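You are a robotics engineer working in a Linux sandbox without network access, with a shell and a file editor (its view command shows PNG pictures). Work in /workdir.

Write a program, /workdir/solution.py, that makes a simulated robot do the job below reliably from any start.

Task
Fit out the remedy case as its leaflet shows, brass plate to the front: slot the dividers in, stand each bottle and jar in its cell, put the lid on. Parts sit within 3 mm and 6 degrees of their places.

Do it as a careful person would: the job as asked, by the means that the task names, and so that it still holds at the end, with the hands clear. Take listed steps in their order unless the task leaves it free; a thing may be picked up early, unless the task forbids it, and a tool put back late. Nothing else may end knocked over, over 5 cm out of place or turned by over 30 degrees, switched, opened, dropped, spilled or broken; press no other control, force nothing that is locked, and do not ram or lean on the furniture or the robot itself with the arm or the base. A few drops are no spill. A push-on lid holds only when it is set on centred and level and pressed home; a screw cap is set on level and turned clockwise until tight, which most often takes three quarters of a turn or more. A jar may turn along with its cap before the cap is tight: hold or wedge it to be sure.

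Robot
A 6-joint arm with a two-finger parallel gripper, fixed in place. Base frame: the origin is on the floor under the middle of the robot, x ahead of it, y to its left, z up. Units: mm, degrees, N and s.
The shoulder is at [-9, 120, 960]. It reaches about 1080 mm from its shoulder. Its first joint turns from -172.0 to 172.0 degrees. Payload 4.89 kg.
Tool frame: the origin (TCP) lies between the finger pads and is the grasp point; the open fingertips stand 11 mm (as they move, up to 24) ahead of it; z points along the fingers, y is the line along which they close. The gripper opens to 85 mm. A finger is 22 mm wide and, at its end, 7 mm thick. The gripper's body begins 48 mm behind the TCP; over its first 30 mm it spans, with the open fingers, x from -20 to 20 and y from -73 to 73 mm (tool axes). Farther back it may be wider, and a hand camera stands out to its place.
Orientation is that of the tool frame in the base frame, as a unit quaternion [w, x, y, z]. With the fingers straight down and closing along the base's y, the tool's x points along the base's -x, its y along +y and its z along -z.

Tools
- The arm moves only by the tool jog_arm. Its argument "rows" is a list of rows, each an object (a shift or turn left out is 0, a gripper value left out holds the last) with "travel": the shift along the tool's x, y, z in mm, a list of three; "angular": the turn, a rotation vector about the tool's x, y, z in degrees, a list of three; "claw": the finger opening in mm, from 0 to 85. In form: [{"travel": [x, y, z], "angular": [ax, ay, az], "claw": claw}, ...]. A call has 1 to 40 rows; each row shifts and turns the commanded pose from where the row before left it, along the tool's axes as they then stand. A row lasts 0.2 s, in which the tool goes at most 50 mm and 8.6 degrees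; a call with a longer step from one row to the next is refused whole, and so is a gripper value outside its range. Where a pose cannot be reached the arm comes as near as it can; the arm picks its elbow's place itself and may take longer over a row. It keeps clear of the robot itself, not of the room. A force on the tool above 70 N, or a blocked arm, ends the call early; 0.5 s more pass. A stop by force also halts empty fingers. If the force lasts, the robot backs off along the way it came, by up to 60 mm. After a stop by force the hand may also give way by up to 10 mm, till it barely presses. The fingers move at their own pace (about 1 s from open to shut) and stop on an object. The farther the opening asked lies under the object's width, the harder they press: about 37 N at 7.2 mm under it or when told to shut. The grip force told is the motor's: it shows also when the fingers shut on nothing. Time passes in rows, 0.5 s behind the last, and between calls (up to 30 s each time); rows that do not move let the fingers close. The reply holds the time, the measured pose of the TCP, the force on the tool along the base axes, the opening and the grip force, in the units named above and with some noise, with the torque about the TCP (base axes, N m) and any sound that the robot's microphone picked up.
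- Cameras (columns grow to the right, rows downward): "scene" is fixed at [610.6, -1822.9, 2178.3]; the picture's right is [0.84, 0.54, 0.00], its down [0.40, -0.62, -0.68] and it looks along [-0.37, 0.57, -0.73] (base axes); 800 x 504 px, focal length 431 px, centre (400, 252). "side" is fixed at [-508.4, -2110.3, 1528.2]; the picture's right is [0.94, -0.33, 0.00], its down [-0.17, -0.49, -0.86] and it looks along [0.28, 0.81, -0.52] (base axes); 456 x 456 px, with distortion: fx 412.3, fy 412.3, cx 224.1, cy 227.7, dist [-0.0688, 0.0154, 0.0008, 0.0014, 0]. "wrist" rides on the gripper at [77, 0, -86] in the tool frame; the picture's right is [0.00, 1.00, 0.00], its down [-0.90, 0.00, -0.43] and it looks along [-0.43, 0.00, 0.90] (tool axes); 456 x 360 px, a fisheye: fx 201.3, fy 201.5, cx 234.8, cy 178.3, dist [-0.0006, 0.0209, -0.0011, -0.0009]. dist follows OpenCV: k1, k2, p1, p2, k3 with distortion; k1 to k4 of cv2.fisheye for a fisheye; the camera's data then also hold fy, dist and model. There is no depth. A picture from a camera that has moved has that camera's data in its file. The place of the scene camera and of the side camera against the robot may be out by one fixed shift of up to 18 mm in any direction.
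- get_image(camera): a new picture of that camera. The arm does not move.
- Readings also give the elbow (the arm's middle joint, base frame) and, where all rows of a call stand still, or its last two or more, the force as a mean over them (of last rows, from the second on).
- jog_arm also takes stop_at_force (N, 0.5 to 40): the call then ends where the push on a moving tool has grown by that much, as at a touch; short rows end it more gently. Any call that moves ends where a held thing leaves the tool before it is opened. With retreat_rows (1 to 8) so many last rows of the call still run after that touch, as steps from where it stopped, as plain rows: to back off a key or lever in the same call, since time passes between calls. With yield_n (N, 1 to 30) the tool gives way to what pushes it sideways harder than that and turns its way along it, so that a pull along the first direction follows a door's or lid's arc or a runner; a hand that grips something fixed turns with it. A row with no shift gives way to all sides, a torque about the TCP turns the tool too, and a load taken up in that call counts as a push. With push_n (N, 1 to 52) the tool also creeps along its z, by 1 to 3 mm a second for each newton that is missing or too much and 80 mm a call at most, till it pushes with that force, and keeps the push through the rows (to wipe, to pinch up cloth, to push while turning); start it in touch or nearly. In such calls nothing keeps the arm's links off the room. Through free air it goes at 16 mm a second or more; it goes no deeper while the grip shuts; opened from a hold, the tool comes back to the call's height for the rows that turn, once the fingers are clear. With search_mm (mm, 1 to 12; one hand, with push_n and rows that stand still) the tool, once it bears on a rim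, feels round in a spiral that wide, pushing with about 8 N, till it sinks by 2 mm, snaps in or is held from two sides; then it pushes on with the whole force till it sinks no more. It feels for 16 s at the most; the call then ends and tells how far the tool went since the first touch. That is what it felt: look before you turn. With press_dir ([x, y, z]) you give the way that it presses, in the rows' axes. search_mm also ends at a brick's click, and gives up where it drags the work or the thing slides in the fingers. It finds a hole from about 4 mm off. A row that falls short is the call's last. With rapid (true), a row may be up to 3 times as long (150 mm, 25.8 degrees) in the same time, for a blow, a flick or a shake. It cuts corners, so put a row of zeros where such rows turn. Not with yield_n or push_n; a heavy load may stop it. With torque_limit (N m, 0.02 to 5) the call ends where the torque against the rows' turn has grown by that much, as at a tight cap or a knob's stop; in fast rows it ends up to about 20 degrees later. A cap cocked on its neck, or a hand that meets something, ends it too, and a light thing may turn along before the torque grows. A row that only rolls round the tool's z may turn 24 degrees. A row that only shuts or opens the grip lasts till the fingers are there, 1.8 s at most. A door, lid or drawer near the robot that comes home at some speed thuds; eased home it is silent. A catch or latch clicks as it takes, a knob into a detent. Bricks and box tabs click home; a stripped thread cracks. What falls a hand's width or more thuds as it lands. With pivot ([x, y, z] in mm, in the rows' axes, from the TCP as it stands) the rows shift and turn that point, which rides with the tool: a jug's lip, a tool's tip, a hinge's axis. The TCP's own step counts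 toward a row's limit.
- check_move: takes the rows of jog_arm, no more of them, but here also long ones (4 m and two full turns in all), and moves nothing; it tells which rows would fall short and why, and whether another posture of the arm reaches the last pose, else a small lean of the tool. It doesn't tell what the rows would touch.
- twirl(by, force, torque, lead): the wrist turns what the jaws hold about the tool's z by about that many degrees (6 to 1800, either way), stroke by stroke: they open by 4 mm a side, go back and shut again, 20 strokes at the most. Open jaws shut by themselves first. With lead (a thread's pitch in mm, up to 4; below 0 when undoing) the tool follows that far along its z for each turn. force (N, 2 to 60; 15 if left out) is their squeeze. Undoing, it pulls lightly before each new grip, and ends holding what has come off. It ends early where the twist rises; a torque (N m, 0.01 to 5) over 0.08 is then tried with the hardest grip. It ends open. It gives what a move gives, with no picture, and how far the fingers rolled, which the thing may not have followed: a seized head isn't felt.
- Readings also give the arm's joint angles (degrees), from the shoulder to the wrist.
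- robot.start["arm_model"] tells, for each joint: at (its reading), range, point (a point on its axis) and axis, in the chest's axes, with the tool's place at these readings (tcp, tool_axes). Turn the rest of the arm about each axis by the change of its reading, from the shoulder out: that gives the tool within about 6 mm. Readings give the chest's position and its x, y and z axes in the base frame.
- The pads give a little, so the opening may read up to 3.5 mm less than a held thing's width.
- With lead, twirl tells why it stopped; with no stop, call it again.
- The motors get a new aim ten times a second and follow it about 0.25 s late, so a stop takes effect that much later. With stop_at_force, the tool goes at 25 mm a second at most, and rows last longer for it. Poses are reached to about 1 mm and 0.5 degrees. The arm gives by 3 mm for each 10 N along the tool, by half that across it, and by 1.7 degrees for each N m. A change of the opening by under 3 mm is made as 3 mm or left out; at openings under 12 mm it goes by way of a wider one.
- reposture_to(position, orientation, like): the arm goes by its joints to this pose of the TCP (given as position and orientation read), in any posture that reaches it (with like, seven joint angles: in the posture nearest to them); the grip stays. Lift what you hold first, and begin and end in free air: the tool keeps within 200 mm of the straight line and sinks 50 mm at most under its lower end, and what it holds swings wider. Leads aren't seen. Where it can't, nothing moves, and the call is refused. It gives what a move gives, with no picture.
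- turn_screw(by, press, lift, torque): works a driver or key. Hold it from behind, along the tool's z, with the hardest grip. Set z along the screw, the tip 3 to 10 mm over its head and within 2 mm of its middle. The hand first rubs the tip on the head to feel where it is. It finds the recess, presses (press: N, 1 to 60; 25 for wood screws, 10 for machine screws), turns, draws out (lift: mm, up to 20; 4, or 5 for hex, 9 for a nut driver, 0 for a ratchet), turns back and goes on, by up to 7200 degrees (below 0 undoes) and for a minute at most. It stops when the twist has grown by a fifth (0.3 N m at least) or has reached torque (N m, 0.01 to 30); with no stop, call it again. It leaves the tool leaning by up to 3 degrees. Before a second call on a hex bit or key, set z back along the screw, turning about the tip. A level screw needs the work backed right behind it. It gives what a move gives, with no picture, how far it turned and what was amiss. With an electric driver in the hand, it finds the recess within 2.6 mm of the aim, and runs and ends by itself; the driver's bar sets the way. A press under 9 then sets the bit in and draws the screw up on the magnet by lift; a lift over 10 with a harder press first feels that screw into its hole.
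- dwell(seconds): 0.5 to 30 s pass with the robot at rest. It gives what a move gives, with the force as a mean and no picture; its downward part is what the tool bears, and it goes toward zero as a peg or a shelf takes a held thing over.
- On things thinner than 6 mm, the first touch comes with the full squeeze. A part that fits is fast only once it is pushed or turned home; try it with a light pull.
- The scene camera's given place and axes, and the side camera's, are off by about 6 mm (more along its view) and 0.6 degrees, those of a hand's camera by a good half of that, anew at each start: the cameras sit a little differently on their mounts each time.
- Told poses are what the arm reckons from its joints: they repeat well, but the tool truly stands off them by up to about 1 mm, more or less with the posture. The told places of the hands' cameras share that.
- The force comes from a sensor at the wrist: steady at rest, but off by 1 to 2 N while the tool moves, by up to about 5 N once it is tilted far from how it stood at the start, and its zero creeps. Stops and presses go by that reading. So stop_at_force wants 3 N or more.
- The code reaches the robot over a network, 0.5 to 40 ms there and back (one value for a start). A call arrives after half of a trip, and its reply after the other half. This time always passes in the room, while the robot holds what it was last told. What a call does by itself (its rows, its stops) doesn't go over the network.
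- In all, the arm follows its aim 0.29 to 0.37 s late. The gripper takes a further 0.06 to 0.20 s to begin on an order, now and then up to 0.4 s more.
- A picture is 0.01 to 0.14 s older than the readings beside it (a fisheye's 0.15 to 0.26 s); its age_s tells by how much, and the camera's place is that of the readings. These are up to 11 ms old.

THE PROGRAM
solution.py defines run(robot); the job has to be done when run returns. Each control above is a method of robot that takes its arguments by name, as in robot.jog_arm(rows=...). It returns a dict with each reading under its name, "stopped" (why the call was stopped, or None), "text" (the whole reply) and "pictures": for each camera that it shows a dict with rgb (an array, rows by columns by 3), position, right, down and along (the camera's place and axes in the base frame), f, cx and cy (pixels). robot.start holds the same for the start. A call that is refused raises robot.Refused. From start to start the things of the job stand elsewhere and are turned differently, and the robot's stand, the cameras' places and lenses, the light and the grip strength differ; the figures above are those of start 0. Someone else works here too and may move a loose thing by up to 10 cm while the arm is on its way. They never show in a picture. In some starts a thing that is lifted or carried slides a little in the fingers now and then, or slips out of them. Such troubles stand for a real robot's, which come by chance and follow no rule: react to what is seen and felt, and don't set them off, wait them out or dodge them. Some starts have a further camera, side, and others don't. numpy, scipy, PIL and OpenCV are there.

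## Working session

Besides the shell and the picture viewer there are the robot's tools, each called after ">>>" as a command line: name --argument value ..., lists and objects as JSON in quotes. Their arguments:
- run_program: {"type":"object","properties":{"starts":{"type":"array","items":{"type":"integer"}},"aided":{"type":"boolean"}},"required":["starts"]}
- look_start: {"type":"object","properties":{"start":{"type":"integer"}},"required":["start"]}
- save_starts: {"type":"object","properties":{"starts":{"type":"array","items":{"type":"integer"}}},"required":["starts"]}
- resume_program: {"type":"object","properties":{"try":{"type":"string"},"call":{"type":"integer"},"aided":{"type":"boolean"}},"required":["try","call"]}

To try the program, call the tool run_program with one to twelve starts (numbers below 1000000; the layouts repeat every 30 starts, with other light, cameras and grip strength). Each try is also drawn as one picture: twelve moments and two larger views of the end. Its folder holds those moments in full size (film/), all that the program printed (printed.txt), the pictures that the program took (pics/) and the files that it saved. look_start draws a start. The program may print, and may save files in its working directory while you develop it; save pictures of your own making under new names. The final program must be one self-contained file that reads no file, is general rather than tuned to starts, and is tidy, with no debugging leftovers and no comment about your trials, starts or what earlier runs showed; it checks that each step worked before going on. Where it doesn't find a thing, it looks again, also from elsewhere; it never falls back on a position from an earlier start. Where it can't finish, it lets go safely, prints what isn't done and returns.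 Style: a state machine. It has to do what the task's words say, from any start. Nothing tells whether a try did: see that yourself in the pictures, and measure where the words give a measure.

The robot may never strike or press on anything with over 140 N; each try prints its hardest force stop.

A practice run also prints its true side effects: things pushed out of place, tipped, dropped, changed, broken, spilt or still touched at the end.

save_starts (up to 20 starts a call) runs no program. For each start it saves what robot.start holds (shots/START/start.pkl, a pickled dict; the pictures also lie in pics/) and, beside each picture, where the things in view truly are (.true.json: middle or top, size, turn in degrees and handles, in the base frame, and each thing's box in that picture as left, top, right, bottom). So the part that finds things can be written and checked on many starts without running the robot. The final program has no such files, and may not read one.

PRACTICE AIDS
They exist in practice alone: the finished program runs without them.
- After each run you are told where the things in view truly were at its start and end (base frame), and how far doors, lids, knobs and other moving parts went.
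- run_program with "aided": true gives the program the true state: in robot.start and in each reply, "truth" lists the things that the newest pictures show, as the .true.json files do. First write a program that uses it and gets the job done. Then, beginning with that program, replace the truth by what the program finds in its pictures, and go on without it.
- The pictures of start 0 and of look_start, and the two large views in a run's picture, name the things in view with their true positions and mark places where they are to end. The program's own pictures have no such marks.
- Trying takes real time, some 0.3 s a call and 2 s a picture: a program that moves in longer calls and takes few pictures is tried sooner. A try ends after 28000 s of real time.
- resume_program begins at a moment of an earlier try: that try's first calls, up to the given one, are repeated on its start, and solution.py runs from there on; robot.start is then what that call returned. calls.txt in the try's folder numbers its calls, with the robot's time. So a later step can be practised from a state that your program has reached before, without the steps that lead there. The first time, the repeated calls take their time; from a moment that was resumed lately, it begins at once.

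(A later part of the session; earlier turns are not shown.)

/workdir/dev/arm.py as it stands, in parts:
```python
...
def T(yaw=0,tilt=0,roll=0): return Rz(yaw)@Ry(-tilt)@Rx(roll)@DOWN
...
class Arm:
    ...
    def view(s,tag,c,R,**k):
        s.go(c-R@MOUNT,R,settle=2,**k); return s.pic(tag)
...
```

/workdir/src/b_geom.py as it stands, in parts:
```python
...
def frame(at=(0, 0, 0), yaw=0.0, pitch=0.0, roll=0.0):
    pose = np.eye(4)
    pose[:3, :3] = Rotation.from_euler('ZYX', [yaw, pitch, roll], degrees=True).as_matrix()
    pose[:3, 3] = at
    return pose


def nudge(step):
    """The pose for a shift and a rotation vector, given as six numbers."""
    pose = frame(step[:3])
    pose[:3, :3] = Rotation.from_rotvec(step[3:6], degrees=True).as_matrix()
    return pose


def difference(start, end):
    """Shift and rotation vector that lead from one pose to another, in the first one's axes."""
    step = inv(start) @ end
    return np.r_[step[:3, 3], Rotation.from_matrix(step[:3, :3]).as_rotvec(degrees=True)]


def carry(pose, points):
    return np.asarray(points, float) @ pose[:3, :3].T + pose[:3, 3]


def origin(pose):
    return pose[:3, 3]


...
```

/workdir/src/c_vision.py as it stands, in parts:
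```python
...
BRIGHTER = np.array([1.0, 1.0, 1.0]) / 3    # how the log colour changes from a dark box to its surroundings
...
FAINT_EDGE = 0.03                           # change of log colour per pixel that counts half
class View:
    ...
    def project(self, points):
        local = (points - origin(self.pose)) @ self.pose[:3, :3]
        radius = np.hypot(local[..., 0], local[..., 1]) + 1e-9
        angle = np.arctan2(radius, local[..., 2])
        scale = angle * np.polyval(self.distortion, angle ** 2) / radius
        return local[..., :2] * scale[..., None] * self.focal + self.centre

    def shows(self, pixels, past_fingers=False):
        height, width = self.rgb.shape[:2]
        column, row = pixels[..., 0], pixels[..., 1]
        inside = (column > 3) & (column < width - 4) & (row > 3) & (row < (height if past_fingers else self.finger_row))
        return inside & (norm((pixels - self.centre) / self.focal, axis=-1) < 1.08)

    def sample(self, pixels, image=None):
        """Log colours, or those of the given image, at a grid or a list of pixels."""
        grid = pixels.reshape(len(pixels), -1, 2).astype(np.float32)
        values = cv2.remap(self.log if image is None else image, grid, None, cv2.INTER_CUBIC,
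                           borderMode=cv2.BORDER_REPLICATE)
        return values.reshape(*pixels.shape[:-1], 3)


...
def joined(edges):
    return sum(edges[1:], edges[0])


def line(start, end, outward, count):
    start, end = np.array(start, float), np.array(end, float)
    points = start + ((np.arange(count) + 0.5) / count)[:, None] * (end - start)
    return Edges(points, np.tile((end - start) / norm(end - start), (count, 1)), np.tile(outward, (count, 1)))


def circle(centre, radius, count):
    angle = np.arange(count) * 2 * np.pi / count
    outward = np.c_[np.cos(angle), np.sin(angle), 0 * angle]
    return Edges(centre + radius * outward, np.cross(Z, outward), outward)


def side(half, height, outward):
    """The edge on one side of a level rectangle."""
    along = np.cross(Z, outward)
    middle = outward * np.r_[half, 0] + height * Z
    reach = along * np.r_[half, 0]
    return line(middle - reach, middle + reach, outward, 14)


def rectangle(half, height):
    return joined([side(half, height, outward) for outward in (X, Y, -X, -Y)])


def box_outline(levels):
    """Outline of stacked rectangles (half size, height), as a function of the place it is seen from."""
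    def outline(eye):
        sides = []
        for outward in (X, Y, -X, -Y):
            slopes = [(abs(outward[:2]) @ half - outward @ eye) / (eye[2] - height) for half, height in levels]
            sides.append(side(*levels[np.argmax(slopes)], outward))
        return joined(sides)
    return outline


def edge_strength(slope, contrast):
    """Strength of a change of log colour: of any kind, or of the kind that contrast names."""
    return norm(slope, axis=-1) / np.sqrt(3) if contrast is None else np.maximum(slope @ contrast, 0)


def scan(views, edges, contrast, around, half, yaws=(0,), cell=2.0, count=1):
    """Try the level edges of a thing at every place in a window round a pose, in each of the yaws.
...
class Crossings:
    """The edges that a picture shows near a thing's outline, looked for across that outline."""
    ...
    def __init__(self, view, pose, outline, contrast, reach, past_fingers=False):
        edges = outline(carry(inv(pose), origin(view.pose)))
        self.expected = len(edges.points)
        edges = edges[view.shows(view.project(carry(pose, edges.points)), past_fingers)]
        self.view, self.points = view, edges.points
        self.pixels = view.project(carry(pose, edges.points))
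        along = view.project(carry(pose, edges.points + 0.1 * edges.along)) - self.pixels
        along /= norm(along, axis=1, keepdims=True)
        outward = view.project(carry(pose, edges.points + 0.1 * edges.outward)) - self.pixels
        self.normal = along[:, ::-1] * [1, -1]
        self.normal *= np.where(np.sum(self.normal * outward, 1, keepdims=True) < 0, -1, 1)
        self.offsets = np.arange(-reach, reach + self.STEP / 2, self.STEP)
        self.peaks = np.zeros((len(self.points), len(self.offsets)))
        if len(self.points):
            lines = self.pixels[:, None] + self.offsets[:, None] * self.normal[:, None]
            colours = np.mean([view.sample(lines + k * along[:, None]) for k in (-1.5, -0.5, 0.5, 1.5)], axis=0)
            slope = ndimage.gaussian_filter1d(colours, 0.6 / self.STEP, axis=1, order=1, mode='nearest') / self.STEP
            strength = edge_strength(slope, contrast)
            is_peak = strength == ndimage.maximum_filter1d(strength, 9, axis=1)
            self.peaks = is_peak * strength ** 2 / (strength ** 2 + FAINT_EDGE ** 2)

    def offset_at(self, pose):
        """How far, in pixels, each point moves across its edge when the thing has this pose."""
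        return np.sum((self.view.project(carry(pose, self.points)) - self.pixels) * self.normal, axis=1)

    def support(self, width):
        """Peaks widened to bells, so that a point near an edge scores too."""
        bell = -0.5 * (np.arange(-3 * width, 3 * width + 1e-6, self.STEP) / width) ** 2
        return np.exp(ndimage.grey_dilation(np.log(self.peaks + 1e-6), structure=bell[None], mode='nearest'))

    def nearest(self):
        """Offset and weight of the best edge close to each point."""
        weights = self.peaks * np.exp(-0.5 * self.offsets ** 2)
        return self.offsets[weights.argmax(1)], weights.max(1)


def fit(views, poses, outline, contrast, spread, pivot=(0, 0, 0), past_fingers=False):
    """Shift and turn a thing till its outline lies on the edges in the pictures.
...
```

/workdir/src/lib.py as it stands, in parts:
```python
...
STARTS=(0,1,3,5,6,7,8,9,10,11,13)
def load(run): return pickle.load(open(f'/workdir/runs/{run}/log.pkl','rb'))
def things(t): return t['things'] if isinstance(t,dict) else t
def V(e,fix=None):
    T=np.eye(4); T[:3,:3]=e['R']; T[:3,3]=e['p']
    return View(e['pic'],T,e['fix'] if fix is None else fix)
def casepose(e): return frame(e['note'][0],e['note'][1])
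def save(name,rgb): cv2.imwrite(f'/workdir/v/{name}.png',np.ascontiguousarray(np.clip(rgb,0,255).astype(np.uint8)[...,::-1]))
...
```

View /workdir/v/a.png

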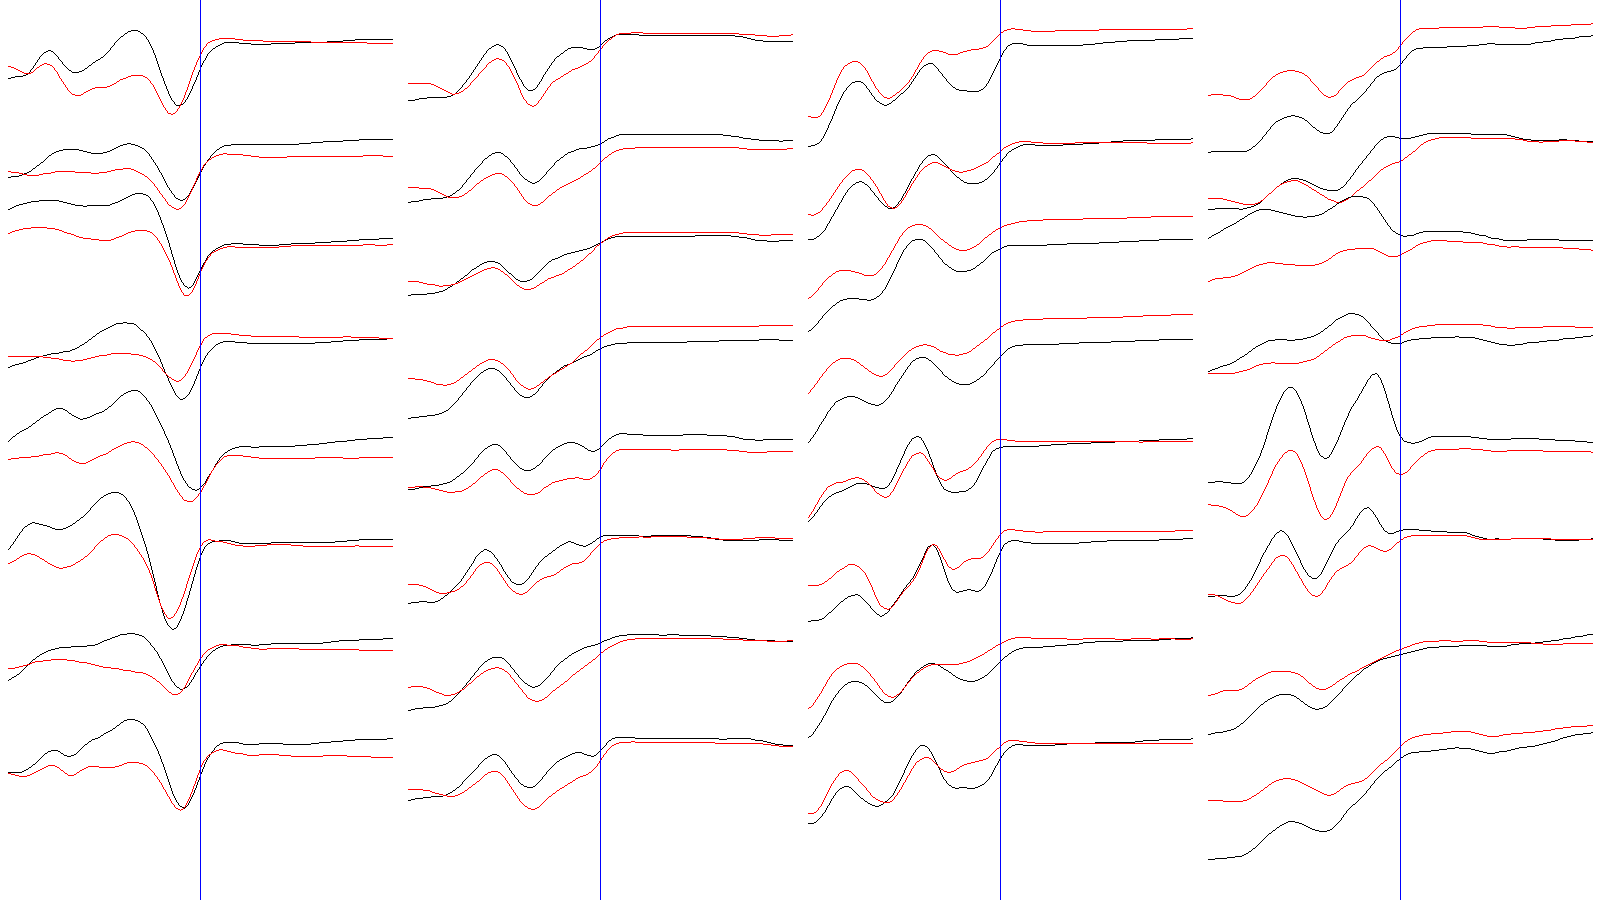

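```bash
cd /workdir/src; python - <<'E'
s=open('c_vision.py').read()
s=s.replace("""            self.peaks = is_peak * strength ** 2 / (strength ** 2 + FAINT_EDGE ** 2)
""","""            doubt = FAINT_EDGE
            if contrast is not None:    # a box stands on plain ground: further edges just outside speak against it
                unrest = ndimage.maximum_filter1d(edge_strength(slope, None), 17, axis=1)
                doubt = doubt + 2 * ndimage.shift(unrest, (0, -20), order=0)
            self.peaks = is_peak * strength ** 2 / (strength ** 2 + doubt ** 2)
""")
a=s.index('def box_outline'); b=s.index('def edge_strength')
s=s[:a]+'''def box_outline(half, height, lip=None):
    """Outline of a box, as a function of the place it is seen from; without the sides that a lip on it hides."""
    def outline(eye):
        sides = []
        for outward in (X, Y, -X, -Y):
            beyond = abs(outward[:2]) @ half - outward @ eye
            if lip is None or beyond < lip * (eye[2] - height):
                sides.append(side(half, height if beyond > 0 else 0, outward))
        return joined(sides)
    return outline


'''+s[b:]
open('c_vision.py','w').write(s)
E
cat > t_scan.py <<'E'
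from lib import *
DOTRGB=[]
for s in STARTS:
    L=load(f'010_start{s}'); P=casepose(L[8]); v=V(L[1])
    pts=np.array([[x,y,10] for x in (20,-20) for y in (80,40,0,-40,-80)])
    DOTRGB.append(v.sample(v.project(carry(P,pts)),v.rgb))
D=np.array(DOTRGB); print(np.median(D/D.max(2,keepdims=True),0)); print(D[0],D[4],D[9])
E=rectangle((49,109),48)+rectangle((49,109),0)
for s in STARTS+(4,):
    L=load(f'010_start{s}'); v=V(L[0],np.zeros(6)); t=time.time()
    P=casepose(L[8]) if s!=4 else frame((843,-75,752),-14)
    r=scan([v],E,BRIGHTER,frame((700,100,752)),(300,480),yaws=range(-90,90,4),cell=3,count=5)
    print(s,'%.1fs'%(time.time()-t),[(difference(P,p)[[0,1,5]].round().astype(int).tolist(),round(float(q),2)) for p,q in r])
E
python t_scan.py
```

```text
[[1.   0.39 0.32]
 [0.58 0.69 1.  ]
 [1.   0.71 0.2 ]
 [0.76 1.   0.47]
 [1.   0.83 0.69]
 [1.   0.67 1.  ]
 [1.   0.52 0.25]
 [0.81 1.   0.55]
 [1.   0.59 0.58]
 [1.   0.73 0.27]]
[[130.62  53.15  46.34]
 [ 54.71  69.5  100.89]
 [134.51  99.44  29.65]
 [ 50.22  70.14  33.22]
 [107.97  95.04  83.37]
 [ 96.43  69.79 105.44]
 [171.95  93.71  47.26]
 [ 68.09  89.39  49.6 ]
 [149.6   88.44  92.03]
 [140.55 108.61  41.24]] [[ 99.71  34.21  27.66]
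 [ 41.02  48.42  69.43]
 [119.12  79.52  18.99]
 [ 49.3   63.08  28.  ]
 [104.18  80.05  64.7 ]
 [ 76.95  48.29  69.27]
 [146.12  66.14  28.08]
 [ 61.21  71.71  35.52]
 [139.17  72.09  71.05]
 [118.4   78.52  24.94]] [[122.07  44.02  38.06]
 [ 49.73  57.92  85.58]
 [131.41  85.98  24.95]
 [ 52.96  65.06  32.07]
 [108.22  85.56  75.07]
 [ 85.56  56.79  85.71]
 [157.33  74.13  37.08]
 [ 61.52  72.83  40.62]
 [144.02  74.6   78.58]
 [132.42  92.31  34.49]]
0 0.7s [([-5, -6, 2], 0.46), ([-7, 10, 2], 0.32), ([87, -253, 2], 0.29), ([69, -255, -2], 0.27), ([-2, 69, -2], 0.26)]
1 0.5s [([88, -255, -2], 0.39), ([-6, 1, 2], 0.37), ([15, 2, -2], 0.29), ([87, -234, 2], 0.27), ([88, -300, 2], 0.25)]
3 0.5s [([90, -257, -2], 0.36), ([-5, 0, 2], 0.33), ([14, 7, -2], 0.32), ([13, -5, -2], 0.32), ([114, -259, -2], 0.28)]
5 0.5s [([98, -257, 0], 0.38), ([-5, 6, 0], 0.36), ([4, -14, 0], 0.3), ([28, -14, 0], 0.27), ([-64, 612, 92], 0.26)]
6 0.5s [([-15, 3, 0], 0.37), ([93, -261, 0], 0.36), ([12, 2, 0], 0.36), ([-315, 248, 88], 0.32), ([-315, 266, 88], 0.31)]
7 0.5s [([-13, 2, 2], 0.42), ([85, -258, 2], 0.27), ([-11, 77, -2], 0.26), ([13, 77, -2], 0.24), ([47, 63, -90], 0.23)]
8 0.5s [([10, -3, 0], 0.37), ([9, 9, 0], 0.36), ([89, -254, 0], 0.32), ([-3, -4, 0], 0.32), ([11, 76, 0], 0.27)]
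9 0.5s [([-8, 6, 1], 0.29), ([-27, 8, -3], 0.28), ([-266, 234, 1], 0.27), ([-265, 218, 1], 0.25), ([11, 5, 1], 0.25)]
10 0.5s [([3, -3, 0], 0.42), ([-9, -15, 0], 0.41), ([6, 31, 0], 0.39), ([-10, 31, 0], 0.37), ([84, -256, 0], 0.33)]
11 0.5s [([0, -9, -2], 0.39), ([15, -9, -2], 0.36), ([1, 12, -2], 0.34), ([96, -257, -2], 0.33), ([17, 15, 2], 0.32)]
13 0.5s [([-10, -5, 2], 0.35), ([-322, -303, -90], 0.26), ([-324, 254, -90], 0.26), ([-324, 167, -90], 0.25), ([20, -5, -2], 0.25)]
4 0.5s [([2, -5, 0], 0.33), ([-20, -4, 0], 0.33), ([-260, 106, 0], 0.32), ([-261, 196, 0], 0.31), ([-261, 208, 0], 0.31)]
```

```bash
cd /workdir/src; cat > d_things.py <<'E'

# --------------------------------------------------------------------------------------------- things

CASE_HALF = (49.0, 109.0)
CASE_FLOOR, CASE_SHOULDER, CASE_LIP = 10.0, 48.0, 57.0
CASE_OUTLINE = box_outline(CASE_HALF, CASE_SHOULDER, lip=0.3)
LID_TOP = 60.0
LID_OUTLINE = box_outline(CASE_HALF, LID_TOP)

# The leaflet's plan: name, cell (x, y in the case) and colour of each bottle, then of each jar.
# The dots on the floor of the case have the same colours.
PLAN = (
    ('hawthorn bottle', (20, 80), (190, 62, 52)),
    ('valerian bottle', (20, 40), (72, 100, 165)),
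    ('arnica bottle', (20, 0), (215, 165, 40)),
    ('thyme bottle', (20, -40), (85, 135, 60)),
    ('yarrow bottle', (20, -80), (215, 195, 175)),
    ('violet jar', (-20, 80), (135, 90, 155)),
    ('marigold jar', (-20, 40), (220, 115, 50)),
    ('sage jar', (-20, 0), (95, 135, 70)),
    ('rose jar', (-20, -40), (215, 125, 135)),
    ('linden jar', (-20, -80), (215, 170, 55)),
)
DOTS = joined([circle((*cell, CASE_FLOOR), 11.0, 20) for _, cell, _ in PLAN])


def hue(log_colour):
    """Colour without its brightness, as two numbers."""
    return log_colour @ np.array([[1.0, -1.0, 0.0], [0.5, 0.5, -1.0]]).T


def find_dots(view, around, half, cell=3.0):
    """Pose of the empty case by the pattern of dots on its floor, and how well the colours agree (up to 1)."""
    reach, inner = int(90 / cell), np.ceil(np.array(half) / cell).astype(int)
    grid = cell * np.stack(np.meshgrid(*[np.arange(-n, n + 1) for n in inner + reach], [0], indexing='ij'), -1)[:, :, 0]
    pixels = view.project(carry(around, grid + CASE_FLOOR * Z))
    hues = cv2.GaussianBlur((hue(view.sample(pixels)) * view.shows(pixels)[..., None]).astype(np.float32), (0, 0), 1.0)
    spots = np.array([(*spot, 0) for _, spot, _ in PLAN] + [(x, y, 0) for x in (-20, 20) for y in (-60, -20, 20, 60)])
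    pattern = hue(np.log(np.array([colour for *_, colour in PLAN]) + 16.0))
    pattern = np.vstack([pattern - pattern.mean(0), np.zeros((8, 2))]).astype(np.float32)
    best = (around, -1.0)
    for yaw in range(-180, 180, 4):
        cells = np.rint(carry(frame(yaw=yaw), spots)[:, :2] / cell).astype(int) + reach
        seen = np.stack([hues[i:i + 2 * inner[0] + 1, j:j + 2 * inner[1] + 1] for i, j in cells])
        seen -= seen.mean(0)
        match = np.einsum('kijc,kc->ij', seen, pattern) / np.sqrt(np.einsum('kijc,kijc->ij', seen, seen) + 0.1)
        peak = np.unravel_index(match.argmax(), match.shape)
        if match[peak] / norm(pattern) > best[1]:
            best = (around @ frame(np.r_[(peak - inner) * cell, 0], yaw), match[peak] / norm(pattern))
    return best


def calibrate(views, poses):
    """From views of the dots, each with the pose it gave: the case's pose, the camera's correction, the pixel error."""
    case, correction = poses[0], np.zeros(6)
    for _ in range(3):
        found = [Crossings(view, pose, lambda eye: DOTS, None, 4) for view, pose in zip(views, poses)]
        edges = [each.nearest() for each in found]

        def errors(unknown):
            misses = []
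            for each, (offset, weight) in zip(found, edges):
                each.view.pose = each.view.told @ nudge(unknown[4:])
                misses.append((each.offset_at(case @ frame(unknown[:3], unknown[3])) - offset) * weight)
            return np.concatenate(misses + [unknown[4:] / [4, 4, 4, 0.4, 0.4, 0.4]])

        solved = least_squares(errors, np.r_[0, 0, 0, 0, correction], loss='soft_l1', f_scale=0.5)
        error = np.median(abs(errors(solved.x)))
        case, correction = case @ frame(solved.x[:3], solved.x[3]), solved.x[4:]
        poses = [case] * len(views)
    return case, correction, error

E
cat > t_cal.py <<'E'
from lib import *
for s in STARTS+(4,):
    L=load(f'010_start{s}'); v=V(L[0],np.zeros(6)); t=time.time()
    P=casepose(L[8]) if s!=4 else frame((843,-75,752),-14)
    G,q=find_dots(v,frame((700,100,750)),(300,480))
    print(s,'%.1fs'%(time.time()-t),difference(P,G)[[0,1,5]],'%.2f'%q,end=' | ')
    views=[V(e,np.zeros(6)) for e in L[1:7]]; poses=[]; qs=[]
    for v in views:
        g,q0=find_dots(v,G,(25,25))
        c,q=fit([v],g,lambda eye:DOTS,None,[4,4,10,0,0,4]); poses.append(g@c); qs.append(q)
    C,fix,err=calibrate(views,poses)
    print(np.array(qs),difference(P,C)[[0,1,2,5]],'z %.1f'%C[2,3],fix-L[-1]['fix'],'%.2f'%err,'%.1fs'%(time.time()-t))
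E
python t_cal.py
```

```text
0 1.7s [-4.51 -2.55 -0.45] 0.96 | [0.85 0.86 0.86 0.86 0.87 0.86] [-0.01  0.01  0.5   0.01] z 752.5 [ 0.09  0.06 -0.02  0.02 -0.02 -0.01] 0.20 2.5s
1 1.6s [ 0.26  0.94 -0.47] 0.97 | [0.81 0.8  0.83 0.82 0.82 0.8 ] [-0.01  0.02  1.52  0.01] z 753.5 [ 0.13  0.03 -0.03  0.01 -0.03 -0.02] 0.22 2.3s
3 1.7s [-1.81 -0.54 -0.28] 0.96 | [0.82 0.81 0.82 0.82 0.82 0.8 ] [-0.01  0.02  0.24  0.  ] z 752.2 [ 0.05 -0.03 -0.06 -0.01 -0.01  0.  ] 0.22 2.4s
5 1.7s [8.09 1.63 2.42] 0.91 | [0.78 0.77 0.79 0.78 0.75 0.76] [0.01 0.01 0.34 0.02] z 752.3 [-0.07  0.02 -0.05  0.    0.02  0.  ] 0.22 2.6s
6 1.7s [ 1.18 -3.36 -1.92] 0.96 | [0.86 0.85 0.89 0.86 0.87 0.87] [-0.01  0.    0.33  0.01] z 752.3 [ 0.08 -0.04 -0.03 -0.01 -0.01 -0.01] 0.20 2.5s
7 1.8s [-4.34  0.59 -0.33] 0.97 | [0.85 0.85 0.92 0.87 0.87 0.89] [-0.01 -0.   -0.42  0.02] z 751.6 [-0.04  0.02 -0.01  0.01  0.01 -0.01] 0.01 2.6s
8 1.6s [-1.66  1.92 -1.56] 0.97 | [0.68 0.73 0.71 0.75 0.76 0.74] [-0.02  0.06  0.48  0.02] z 752.5 [-0.08  0.04 -0.03  0.01  0.04  0.  ] 0.23 2.4s
9 1.7s [ 6.88 -2.15  2.66] 0.84 | [0.74 0.78 0.78 0.75 0.75 0.78] [0.05 0.1  2.38 0.01] z 754.4 [ 0.26  0.14  0.58  0.13 -0.04 -0.07] 0.24 2.5s
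10 1.8s [-6.14 -3.55  1.69] 0.97 | [0.82 0.86 0.9  0.87 0.86 0.87] [-0.02  0.01  0.4   0.01] z 752.4 [-0.04 -0.04 -0.04 -0.01  0.01 -0.  ] 0.20 2.6s
11 1.7s [ 4.33 -0.69 -0.16] 0.97 | [0.83 0.86 0.86 0.86 0.87 0.85] [ 0.    0.02  0.61 -0.  ] z 752.6 [ 0.02 -0.03 -0.05 -0.01 -0.    0.  ] 0.19 2.5s
13 1.7s [-0.96 -8.91  3.54] 0.74 | [0.67 0.7  0.73 0.74 0.67 0.72] [-0.07  0.02  1.67  0.01] z 753.7 [ 0.01 -0.01 -0.04  0.02  0.   -0.  ] 0.23 2.5s
4 1.6s [ 13.09 -11.16   2.  ] 0.93 | [0.83 0.87 0.88 0.85 0.87 0.86] [2.1  1.16 2.12 0.01] z 754.1 [ 5.23  1.93  6.65 -0.12  0.4   0.28] 0.22 2.4s
```

```bash
cd /workdir/src; cat > cals.py <<'E'
from lib import *
out={}
for s in STARTS:
    L=load(f'010_start{s}'); G=casepose(L[8])
    views=[V(e,np.zeros(6)) for e in L[1:7]]; poses=[]
    for v in views:
        g,q0=find_dots(v,G,(25,25)); c,q=fit([v],g,lambda eye:DOTS,None,[4,4,10,0,0,4]); poses.append(g@c)
    C,fix,err=calibrate(views,poses); out[s]=(C,fix)
pickle.dump(out,open('cals.pkl','wb'))
E
python cals.py; cat > t_dims.py <<'E'
from lib import *
CAL=pickle.load(open('cals.pkl','rb'))
def sides(tags,at,half,h,con,starts=STARTS,yaw=False):
    # per side: median edge position (mm, relative to nominal), separately for top and bottom edges
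    res={}
    for s in starts:
        L=load(f'010_start{s}'); C,fix=CAL[s]
        for e in L:
            if e['tag'] not in tags: continue
            v=V(e,fix); P=C@frame((*at,0))
            for k,o in enumerate((X,Y,-X,-Y)):
                eye=carry(inv(P),origin(v.pose)); beyond=abs(o[:2])@half-o@eye
                ed=side(half,h if beyond>0 else 0,o)
                c=Crossings(v,P,lambda eye:ed,con,8)
                if len(c.points)<8: continue
                sup=c.support(0.5).mean(0); off=c.offsets[sup.argmax()]
                if sup.max()<0.35: continue
                res.setdefault((k,'top' if beyond>0 else 'bot',e['tag']),[]).append(off/c.offset_at(P@frame(o)).mean())
    for k in sorted(res): r=np.array(res[k]); print(k,len(r),'med %.2f mad %.2f'%(np.median(r),1.5*np.median(abs(r-np.median(r)))))
print('short rack'); sides(('look long','look short','survey','over long'),(33,250),(47,75),18,BLUER)
print('long rack'); sides(('look long','over long','look short','lifted long'),(126,250),(12,108),18,BLUER,starts=(1,3,5,6,7,8,10,11))
print('lid'); sides(('look lid','over lid','survey'),(90,-255),(49,109),60,BRIGHTER)
E
python t_dims.py
```

```text
short rack
(0, 'bot', 'look long') 8 med 4.46 mad 0.76
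(0, 'bot', 'over long') 6 med 2.91 mad 1.03
(0, 'top', 'look short') 37 med 3.81 mad 0.32
(0, 'top', 'survey') 15 med 0.67 mad 1.01
(1, 'bot', 'over long') 1 med 1.40 mad 0.00
(1, 'top', 'look long') 6 med -0.84 mad 0.54
(1, 'top', 'look short') 22 med 3.12 mad 5.93
(1, 'top', 'over long') 2 med -2.00 mad 3.74
(1, 'top', 'survey') 18 med 24.15 mad 3.57
(2, 'bot', 'survey') 15 med -1.26 mad 0.98
(2, 'top', 'look long') 2 med -2.10 mad 0.18
(2, 'top', 'look short') 20 med -1.88 mad 0.52
(2, 'top', 'over long') 8 med -5.70 mad 1.39
(3, 'bot', 'survey') 9 med 15.09 mad 1.23
(3, 'top', 'look long') 8 med -0.47 mad 0.36
(3, 'top', 'look short') 36 med -0.99 mad 1.83
(3, 'top', 'survey') 9 med -0.42 mad 0.61
long rack
(0, 'top', 'lifted long') 5 med 4.09 mad 0.49
(0, 'top', 'look long') 9 med 1.19 mad 0.71
(0, 'top', 'over long') 8 med 3.49 mad 0.18
(1, 'top', 'lifted long') 2 med 0.00 mad 0.41
(1, 'top', 'look long') 7 med -2.66 mad 0.46
(1, 'top', 'over long') 3 med -0.37 mad 0.32
(2, 'bot', 'look long') 5 med -2.50 mad 0.69
(2, 'bot', 'look short') 6 med -2.11 mad 0.75
(2, 'top', 'over long') 5 med -1.71 mad 1.15
(3, 'top', 'look long') 5 med -2.78 mad 0.20
lid
(0, 'top', 'look lid') 12 med -4.12 mad 0.58
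(0, 'top', 'over lid') 9 med -2.97 mad 0.44
(1, 'bot', 'survey') 11 med -0.91 mad 0.01
(1, 'top', 'look lid') 11 med -5.38 mad 0.35
(1, 'top', 'over lid') 12 med -1.88 mad 0.23
(1, 'top', 'survey') 7 med -2.79 mad 0.04
(2, 'bot', 'survey') 22 med -0.22 mad 0.35
(2, 'top', 'look lid') 11 med -1.14 mad 1.01
(2, 'top', 'over lid') 12 med -3.20 mad 0.91
(3, 'top', 'look lid') 12 med -5.43 mad 0.45
(3, 'top', 'survey') 7 med -5.05 mad 0.20
```

```bash
cd /workdir/src; cat > t_dims2.py <<'E'
from lib import *
CAL=pickle.load(open('cals.pkl','rb'))
def solve(tags,x,con,starts=STARTS,perstart=False,lip=None,fixed=()):
    # x: cx,cy,hx,hy,h
    x=np.array(x,float); vs=[]
    for s in starts:
        L=load(f'010_start{s}'); C,fix=CAL[s]
        vs+=[(s,C,V(e,fix)) for e in L if e['tag'] in tags]
    off={s:np.eye(4) for s in starts}
    for it in range(4):
        if perstart:
            for s in starts:
                g=[v for t,C,v in vs if t==s]; P=CAL[s][0]@frame((*x[:2],0))@off[s]
                c,q=fit(g,P,box_outline(x[2:4],x[4],lip),con,[4,4,0,0,0,3]); off[s]=off[s]@c
        cr=[(C,s,Crossings(v,C@frame((*x[:2],0))@off[s],box_outline(x[2:4],x[4],lip),con,6)) for s,C,v in vs]
        cr=[c for c in cr if len(c[2].points)>5]
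        ne=[]
        for C,s,c in cr:
            w=c.peaks*np.exp(-.5*(c.offsets/(2.5 if it<2 else 1))**2); ne.append((c.offsets[w.argmax(1)],w.max(1)))
        x0=x.copy()
        def res(x):
            return np.concatenate([(c.offset_at(C@frame((*x[:2],0))@off[s]@np.diag([*(x[2:]/x0[2:]),1]))-o)*w for (C,s,c),(o,w) in zip(cr,ne)]+[[(x[i]-x0[i])*1e3 for i in fixed]])
        r=least_squares(res,x,loss='soft_l1',f_scale=.3); x=r.x
    print(x,'sd',np.sqrt(np.diag(np.linalg.inv(r.jac.T@r.jac)))*.3,np.median(abs(r.fun)))
    if perstart: print([difference(np.eye(4),o)[[0,1,5]].round(1).tolist() for o in off.values()])
solve(('look long','look short','over long','over short','lifted long'),(36,250,48,75,18),BLUER)
solve(('look long','over long','lifted long'),(127,250,14,107,18),BLUER,starts=(1,3,5,6,7,8,10,11))
solve(('look lid','over lid','survey'),(91,-255,49,109,52),BRIGHTER,perstart=True,fixed=(0,1))
solve(('cal','survey','look short'),(0,0,49,109,48),BRIGHTER,lip=0.3)
for s in STARTS:
    L=load(f'010_start{s}'); C,fix=CAL[s]
    print(s,[ (t['name'][:4],carry(inv(C),t['centre'])[:2].round(1).tolist()) for t in things(L[7]['truth'])+things(L[8]['truth']) if 'div' in t['name'] or 'lid' in t['name']][:6])
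E
python t_dims2.py
```

```text
[ 36.35 250.33  49.47  76.03  12.81] sd [0.02 0.02 0.03 0.03 0.06] 0.15507413013132454
[128.61 250.02  12.75 109.11  11.9 ] sd [0.05 0.05 0.05 0.11 0.21] 0.17720806269454414
[  91.   -255.     48.79  108.92   51.08] sd [0.   0.   0.03 0.03 0.08] 0.2197984009809923
[[-0.6, 0.2, -0.0], [-1.4, -0.2, 0.1], [-1.3, -0.3, 0.0], [-1.0, -0.1, -0.2], [-0.6, 0.7, 0.2], [-0.3, -0.1, 0.3], [-1.2, 0.0, -0.1], [-0.6, 0.1, -0.3], [-1.1, 0.1, 0.1], [0.1, -0.0, -0.1], [-0.5, 0.1, -0.2]]Traceback (most recent call last):
  File "/workdir/src/t_dims2.py", line 29, in <module>
    solve(('cal','survey','look short'),(0,0,49,109,48),BRIGHTER,lip=0.3)
    ~~~~~^^^^^^^^^^^^^^^^^^^^^^^^^^^^^^^^^^^^^^^^^^^^^^^^^^^^^^^^^^^^^^^^
  File "/workdir/src/t_dims2.py", line 15, in solve
    cr=[(C,s,Crossings(v,C@frame((*x[:2],0))@off[s],box_outline(x[2:4],x[4],lip),con,6)) for s,C,v in vs]
             ~~~~~~~~~^^^^^^^^^^^^^^^^^^^^^^^^^^^^^^^^^^^^^^^^^^^^^^^^^^^^^^^^^^^^^^^^^
  File "/workdir/src/c_vision.py", line 154, in __init__
    edges = outline(carry(inv(pose), origin(view.pose)))
  File "/workdir/src/c_vision.py", line 98, in outline
    return joined(sides)
  File "/workdir/src/c_vision.py", line 63, in joined
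    return sum(edges[1:], edges[0])
                          ~~~~~^^^
IndexError: list index out of range
```

```bash
cd /workdir/src; python - <<'E'
s=open('c_vision.py').read()
a=s.index('def box_outline'); b=s.index('def edge_strength')
s=s[:a]+'''def box_outline(half, height, steepest=np.inf):
    """Outline of a box, as a function of the place it is seen from; without far sides seen at too flat a slope."""
    def outline(eye):
        sides = []
        for outward in (X, Y, -X, -Y):
            beyond = abs(outward[:2]) @ half - outward @ eye
            edge = side(half, height if beyond > 0 else 0, outward)
            sides.append(edge if beyond < steepest * (eye[2] - height) else edge[:0])
        return joined(sides)
    return outline


'''+s[b:]
open('c_vision.py','w').write(s)
E
sed -i 's/CASE_SHOULDER, lip=0.3)/CASE_SHOULDER, steepest=0.36)/; s/LID_TOP = 60.0/LID_TOP = 51.0/' d_things.py
sed -i 's/lip=None,fixed/lip=np.inf,fixed/; s/^solve((.look long/#&/; s/^solve((.look lid/#&/; s/lip=0.3)/lip=0.36)/' t_dims2.py; python t_dims2.py
```

```text
[ -0.06  -0.08  50.84 110.26  40.75] sd [0.01 0.03 0.05 0.03 0.18] 0.22814676013102436
0 [('shor', [34.9, 309.3]), ('shor', [34.7, 269.2]), ('shor', [34.6, 229.1]), ('shor', [34.6, 190.0]), ('long', [127.5, 249.9]), ('case', [90.1, -255.7])]
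1 [('shor', [35.4, 309.7]), ('shor', [34.8, 269.5]), ('shor', [35.2, 230.5]), ('shor', [34.7, 190.4]), ('long', [128.2, 250.3]), ('case', [89.2, -255.1])]
3 [('shor', [36.4, 309.4]), ('shor', [36.4, 269.3]), ('shor', [36.4, 229.2]), ('shor', [36.4, 189.1]), ('long', [129.2, 249.4]), ('case', [89.4, -256.1])]
5 [('shor', [35.9, 309.6]), ('shor', [36.3, 270.4]), ('shor', [35.8, 230.1]), ('shor', [35.3, 189.8]), ('long', [129.2, 249.7]), ('case', [90.2, -254.8])]
6 [('shor', [34.9, 310.4]), ('shor', [35.0, 269.7]), ('shor', [34.9, 230.1]), ('shor', [35.0, 189.5]), ('long', [127.9, 249.7]), ('case', [89.5, -254.8])]
7 [('shor', [35.0, 310.2]), ('shor', [35.3, 270.7]), ('shor', [35.4, 230.2]), ('shor', [35.7, 190.8]), ('long', [128.4, 251.0]), ('case', [90.6, -254.9])]
8 [('shor', [36.1, 309.9]), ('shor', [35.4, 269.4]), ('shor', [35.8, 229.8]), ('shor', [36.2, 190.2]), ('long', [128.4, 249.7]), ('case', [89.9, -255.0])]
9 [('shor', [35.8, 310.2]), ('shor', [35.9, 270.0]), ('shor', [35.9, 230.7]), ('shor', [36.1, 190.4]), ('long', [129.1, 249.9]), ('case', [90.3, -254.3])]
10 [('shor', [35.7, 309.8]), ('shor', [35.7, 269.6]), ('shor', [35.8, 229.3]), ('shor', [35.1, 190.3]), ('long', [128.8, 250.0]), ('case', [89.7, -255.1])]
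11 [('shor', [34.4, 309.9]), ('shor', [34.8, 268.9]), ('shor', [34.4, 229.1]), ('shor', [35.0, 189.1]), ('long', [127.9, 249.9]), ('case', [90.6, -255.6])]
13 [('shor', [36.0, 309.2]), ('shor', [35.9, 269.0]), ('shor', [35.8, 228.9]), ('shor', [35.6, 188.8]), ('long', [128.6, 248.8]), ('case', [90.1, -256.8])]
```

```bash
cd /workdir/src; cat > t_dims3.py <<'E'
from lib import *
CAL=pickle.load(open('cals.pkl','rb'))
rows=[]
for s in STARTS:
    L=load(f'010_start{s}'); C,fix=CAL[s]
    for e in L[:40]:
        if e['tag'] not in('cal','survey','look short','case','hand short','over short','lifted short'): continue
        v=V(e,fix); eye=carry(inv(C),origin(v.pose)); half=np.array((49,109))
        for k,o in enumerate((X,Y,-X,-Y)):
            beyond=abs(o[:2])@half-o@eye; h=48 if beyond>0 else 0
            c=Crossings(v,C,lambda eye:side(half,h,o),BRIGHTER,6)
            if len(c.points)<10: continue
            sup=c.support(0.5).mean(0)
            if sup.max()>0.5: rows.append((k,beyond/(eye[2]-h),c.offsets[sup.argmax()]/c.offset_at(C@frame(o)).mean(),sup.max()))
r=np.array(rows)
for k in range(4):
    for lo in np.arange(-1,1.2,0.1):
        m=(r[:,0]==k)&(r[:,1]>=lo)&(r[:,1]<lo+.1)
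        if m.sum()>3: print(k,'slope %.2f'%r[m,1].mean(),m.sum(),'off %.2f sd %.2f q %.2f'%(np.median(r[m,2]),r[m,2].std(),r[m,3].mean()))
E
python t_dims3.py
```

```text
0 slope 0.18 10 off -0.33 sd 0.21 q 0.88
0 slope 0.28 40 off -0.25 sd 0.22 q 0.87
0 slope 0.33 94 off -0.26 sd 0.48 q 0.86
1 slope -0.97 10 off 6.91 sd 0.26 q 0.64
1 slope -0.84 18 off 6.45 sd 3.14 q 0.71
1 slope -0.73 6 off 0.93 sd 2.07 q 0.61
1 slope -0.66 21 off 0.95 sd 1.94 q 0.68
1 slope -0.51 10 off 1.10 sd 0.28 q 0.80
1 slope -0.46 23 off 1.32 sd 0.24 q 0.85
1 slope -0.34 22 off 1.03 sd 0.26 q 0.83
1 slope 0.43 10 off 0.36 sd 0.30 q 0.86
1 slope 0.59 27 off 0.30 sd 1.51 q 0.61
1 slope 0.64 10 off -2.92 sd 1.52 q 0.57
1 slope 0.75 6 off -2.49 sd 1.37 q 0.60
2 slope -0.14 84 off 1.92 sd 0.56 q 0.78
2 slope -0.03 22 off 2.77 sd 0.62 q 0.86
2 slope 0.20 11 off -0.32 sd 0.17 q 0.83
2 slope 0.23 74 off -0.24 sd 0.25 q 0.83
2 slope 0.31 26 off -0.24 sd 0.17 q 0.77
3 slope -0.34 11 off 1.36 sd 0.34 q 0.80
3 slope 0.43 10 off 0.36 sd 1.39 q 0.66
3 slope 0.64 6 off -3.53 sd 1.08 q 0.60
3 slope 1.16 9 off 0.00 sd 0.96 q 0.63
```

```bash
cd /workdir/src; cat > t_v1.py <<'E'
from lib import *
CAL=pickle.load(open('cals.pkl','rb'))
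ims=[]
for s,names in ((1,('hawthorn','yarrow','violet','linden')),(3,('arnica','yarrow','marigold','sage')),(8,('valerian','thyme','rose','linden'))):
    L=load(f'010_start{s}'); C,fix=CAL[s]
    for n in names:
        for tag in ('look','over','hand'):
            e=[e for e in L if e['tag']==tag+' '+n][0]; v=V(e,fix); t=[t for t in things(e['truth']) if n in t['name']][0]
            uv=v.project(np.array(t['centre'])+[0,0,10]).astype(int)
            ims.append(cv2.resize(v.rgb[max(uv[1]-45,0):uv[1]+50,uv[0]-32:uv[0]+32],None,fx=2.4,fy=2.4,interpolation=cv2.INTER_CUBIC))
save('a',grid(ims,12))
E
python t_v1.py
```

```text
(no output)
```

View /workdir/v/a.png

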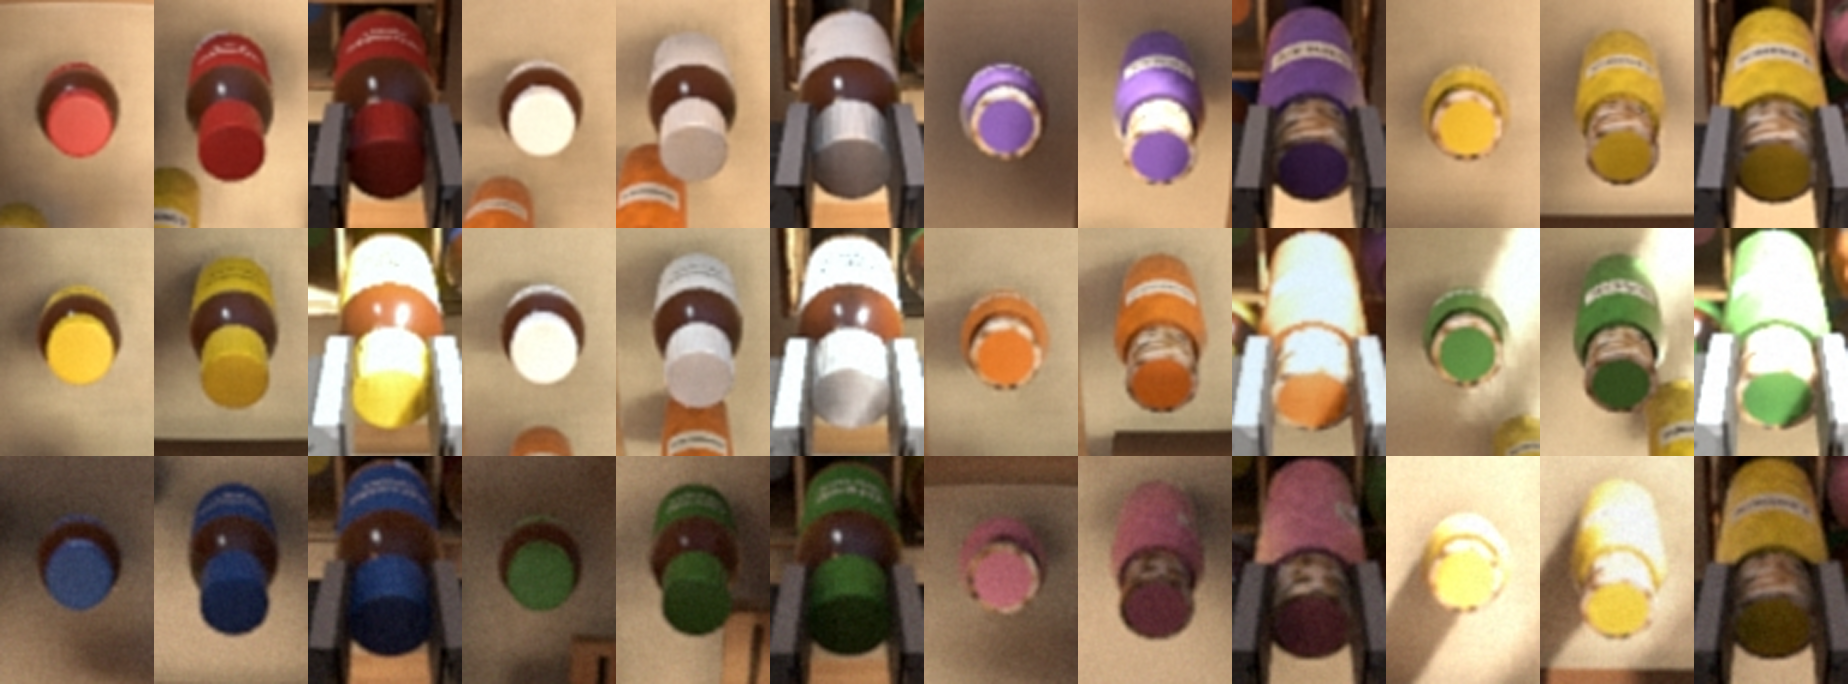

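```bash
cd /workdir/src; python - <<'E'
s=open('c_vision.py').read()
b=s.index('def edge_strength')
s=s[:b]+'''def cylinder_outline(radius, bottom, top, eye):
    """The two rims' visible halves and the two sides of an upright cylinder."""
    upper, lower = circle(top * Z, radius, 24), circle(bottom * Z, radius, 24)
    facing = upper.outward @ eye > radius
    edges = upper[~facing] + lower[facing]
    distance = norm(eye[:2])
    if distance > 1.5 * radius:
        for turn in np.array([-1, 1]) * np.degrees(np.arccos(radius / distance)):
            outward = carry(frame(yaw=turn), np.r_[eye[:2], 0] / distance)
            edges += line(radius * outward + bottom * Z, radius * outward + top * Z, outward, int((top - bottom) / 8))
    return edges


'''+s[b:]
open('c_vision.py','w').write(s)
s=open('d_things.py').read()
b=s.index('def hue')
s=s[:b]+'''@dataclass(frozen=True)
class Vessel:
    """Shape of a bottle or jar: a body, a stopper on it, and a coloured disc on top."""
    shoulder: float
    stopper_radius: float
    height: float
    disc_radius: float
    radius: float = 16.5
    neck: float = 63.0

    def outline(self, eye):
        body = cylinder_outline(self.radius, 1.0, self.shoulder, eye)
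        for height in (self.neck, self.height):
            sight = body.points + (eye - body.points) * ((height - body.points[:, 2:]) / (eye[2] - body.points[:, 2:]))
            body = body[norm(sight[:, :2], axis=1) > self.stopper_radius + 1]
        stopper = cylinder_outline(self.stopper_radius, self.neck, self.height, eye)
        return body + stopper[stopper.points[:, 2] > self.neck] + circle(self.height * Z, self.disc_radius, 24)


BOTTLE = Vessel(shoulder=48.0, stopper_radius=10.5, height=78.0, disc_radius=10.5)
JAR = Vessel(shoulder=54.0, stopper_radius=11.3, height=80.0, disc_radius=9.3)


'''+s[b:]
open('d_things.py','w').write(s)
E
cat > t_v2.py <<'E'
from lib import *
import dataclasses as dc
CAL=pickle.load(open('cals.pkl','rb'))
data={0:[],1:[]}
for s in STARTS:
    L=load(f'010_start{s}'); C,fix=CAL[s]
    for i,(n,_,_) in enumerate(PLAN):
        n=n.split()[0]; es=[[e for e in L if e['tag']==tag+' '+n][0] for tag in('look','over')]
        t=[t for t in things(es[0]['truth']) if n in t['name']][0]
        data[i//5].append((s,n,[V(e,fix) for e in es],frame((*t['centre'][:2],C[2,3]))))
for k,M in ((0,BOTTLE),(1,JAR)):
    out=[];poses=[]
    for s,n,vs,P in data[k]:
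        G=P@frame((3,-3,0)); r=[]
        for v in vs:
            c,q=fit([v],G,M.outline,None,[5,5,0,0,0,0]); r+=[*difference(P,G@c)[:2],q]
        c,q=fit(vs,G,M.outline,None,[5,5,0,0,0,0]); poses.append(G@c)
        out.append(r)
    out=np.array(out); print(out.mean(0),out.std(0),out.min(0),out.max(0)); print('look-over',(out[:,:2]-out[:,3:5]).mean(0),(out[:,:2]-out[:,3:5]).std(0))
    for f in ('shoulder','stopper_radius','height','disc_radius','radius'):
        sc=[]
        ds=np.array([-6,-3,0,3,6]) if f=='shoulder' else np.array([-2,-1,0,1,2]) if f=='height' else np.array([-.6,-.3,0,.3,.6])
        for d in ds:
            M2=dc.replace(M,**{f:getattr(M,f)+d})
            sc.append(np.mean([Crossings(v,P,M2.outline,None,4).support(.5)[:,16].mean() for (s,n,vs,_),P in zip(data[k],poses) for v in vs]))
        print(f,getattr(M,f)+ds,np.array(sc)*100)
E
python t_v2.py
```

```text
[-0.55  0.07  0.5   0.9  -0.03  0.53] [0.58 0.58 0.05 0.77 0.7  0.08] [-1.86 -1.16  0.4  -0.25 -2.11  0.36] [1.03 1.48 0.65 3.98 1.33 0.71]
look-over [-1.45  0.1 ] [0.73 0.55]
shoulder [42. 45. 48. 51. 54.] [46.01 44.7  41.54 39.25 38.67]
stopper_radius [ 9.9 10.2 10.5 10.8 11.1] [38.16 40.52 41.54 40.02 37.52]
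height [76. 77. 78. 79. 80.] [36.75 39.9  41.54 40.56 37.32]
disc_radius [ 9.9 10.2 10.5 10.8 11.1] [37.88 40.64 41.54 39.27 35.95]
radius [15.9 16.2 16.5 16.8 17.1] [46.92 44.41 41.54 37.55 33.11]
[-0.08 -0.03  0.52  0.63  0.05  0.54] [0.53 0.61 0.1  1.55 0.59 0.09] [-1.69 -2.68  0.27 -0.78 -1.86  0.22] [ 1.18  1.12  0.69 11.48  1.34  0.7 ]
look-over [-0.71 -0.08] [1.76 0.54]
shoulder [48. 51. 54. 57. 60.] [49.15 49.99 49.41 47.91 46.12]
stopper_radius [10.7 11.  11.3 11.6 11.9] [48.34 49.82 49.41 47.34 45.43]
height [78. 79. 80. 81. 82.] [47.59 48.26 49.41 47.9  45.1 ]
disc_radius [8.7 9.  9.3 9.6 9.9] [50.51 51.55 49.41 45.71 43.35]
radius [15.9 16.2 16.5 16.8 17.1] [42.2  47.9  49.41 44.93 37.22]
```

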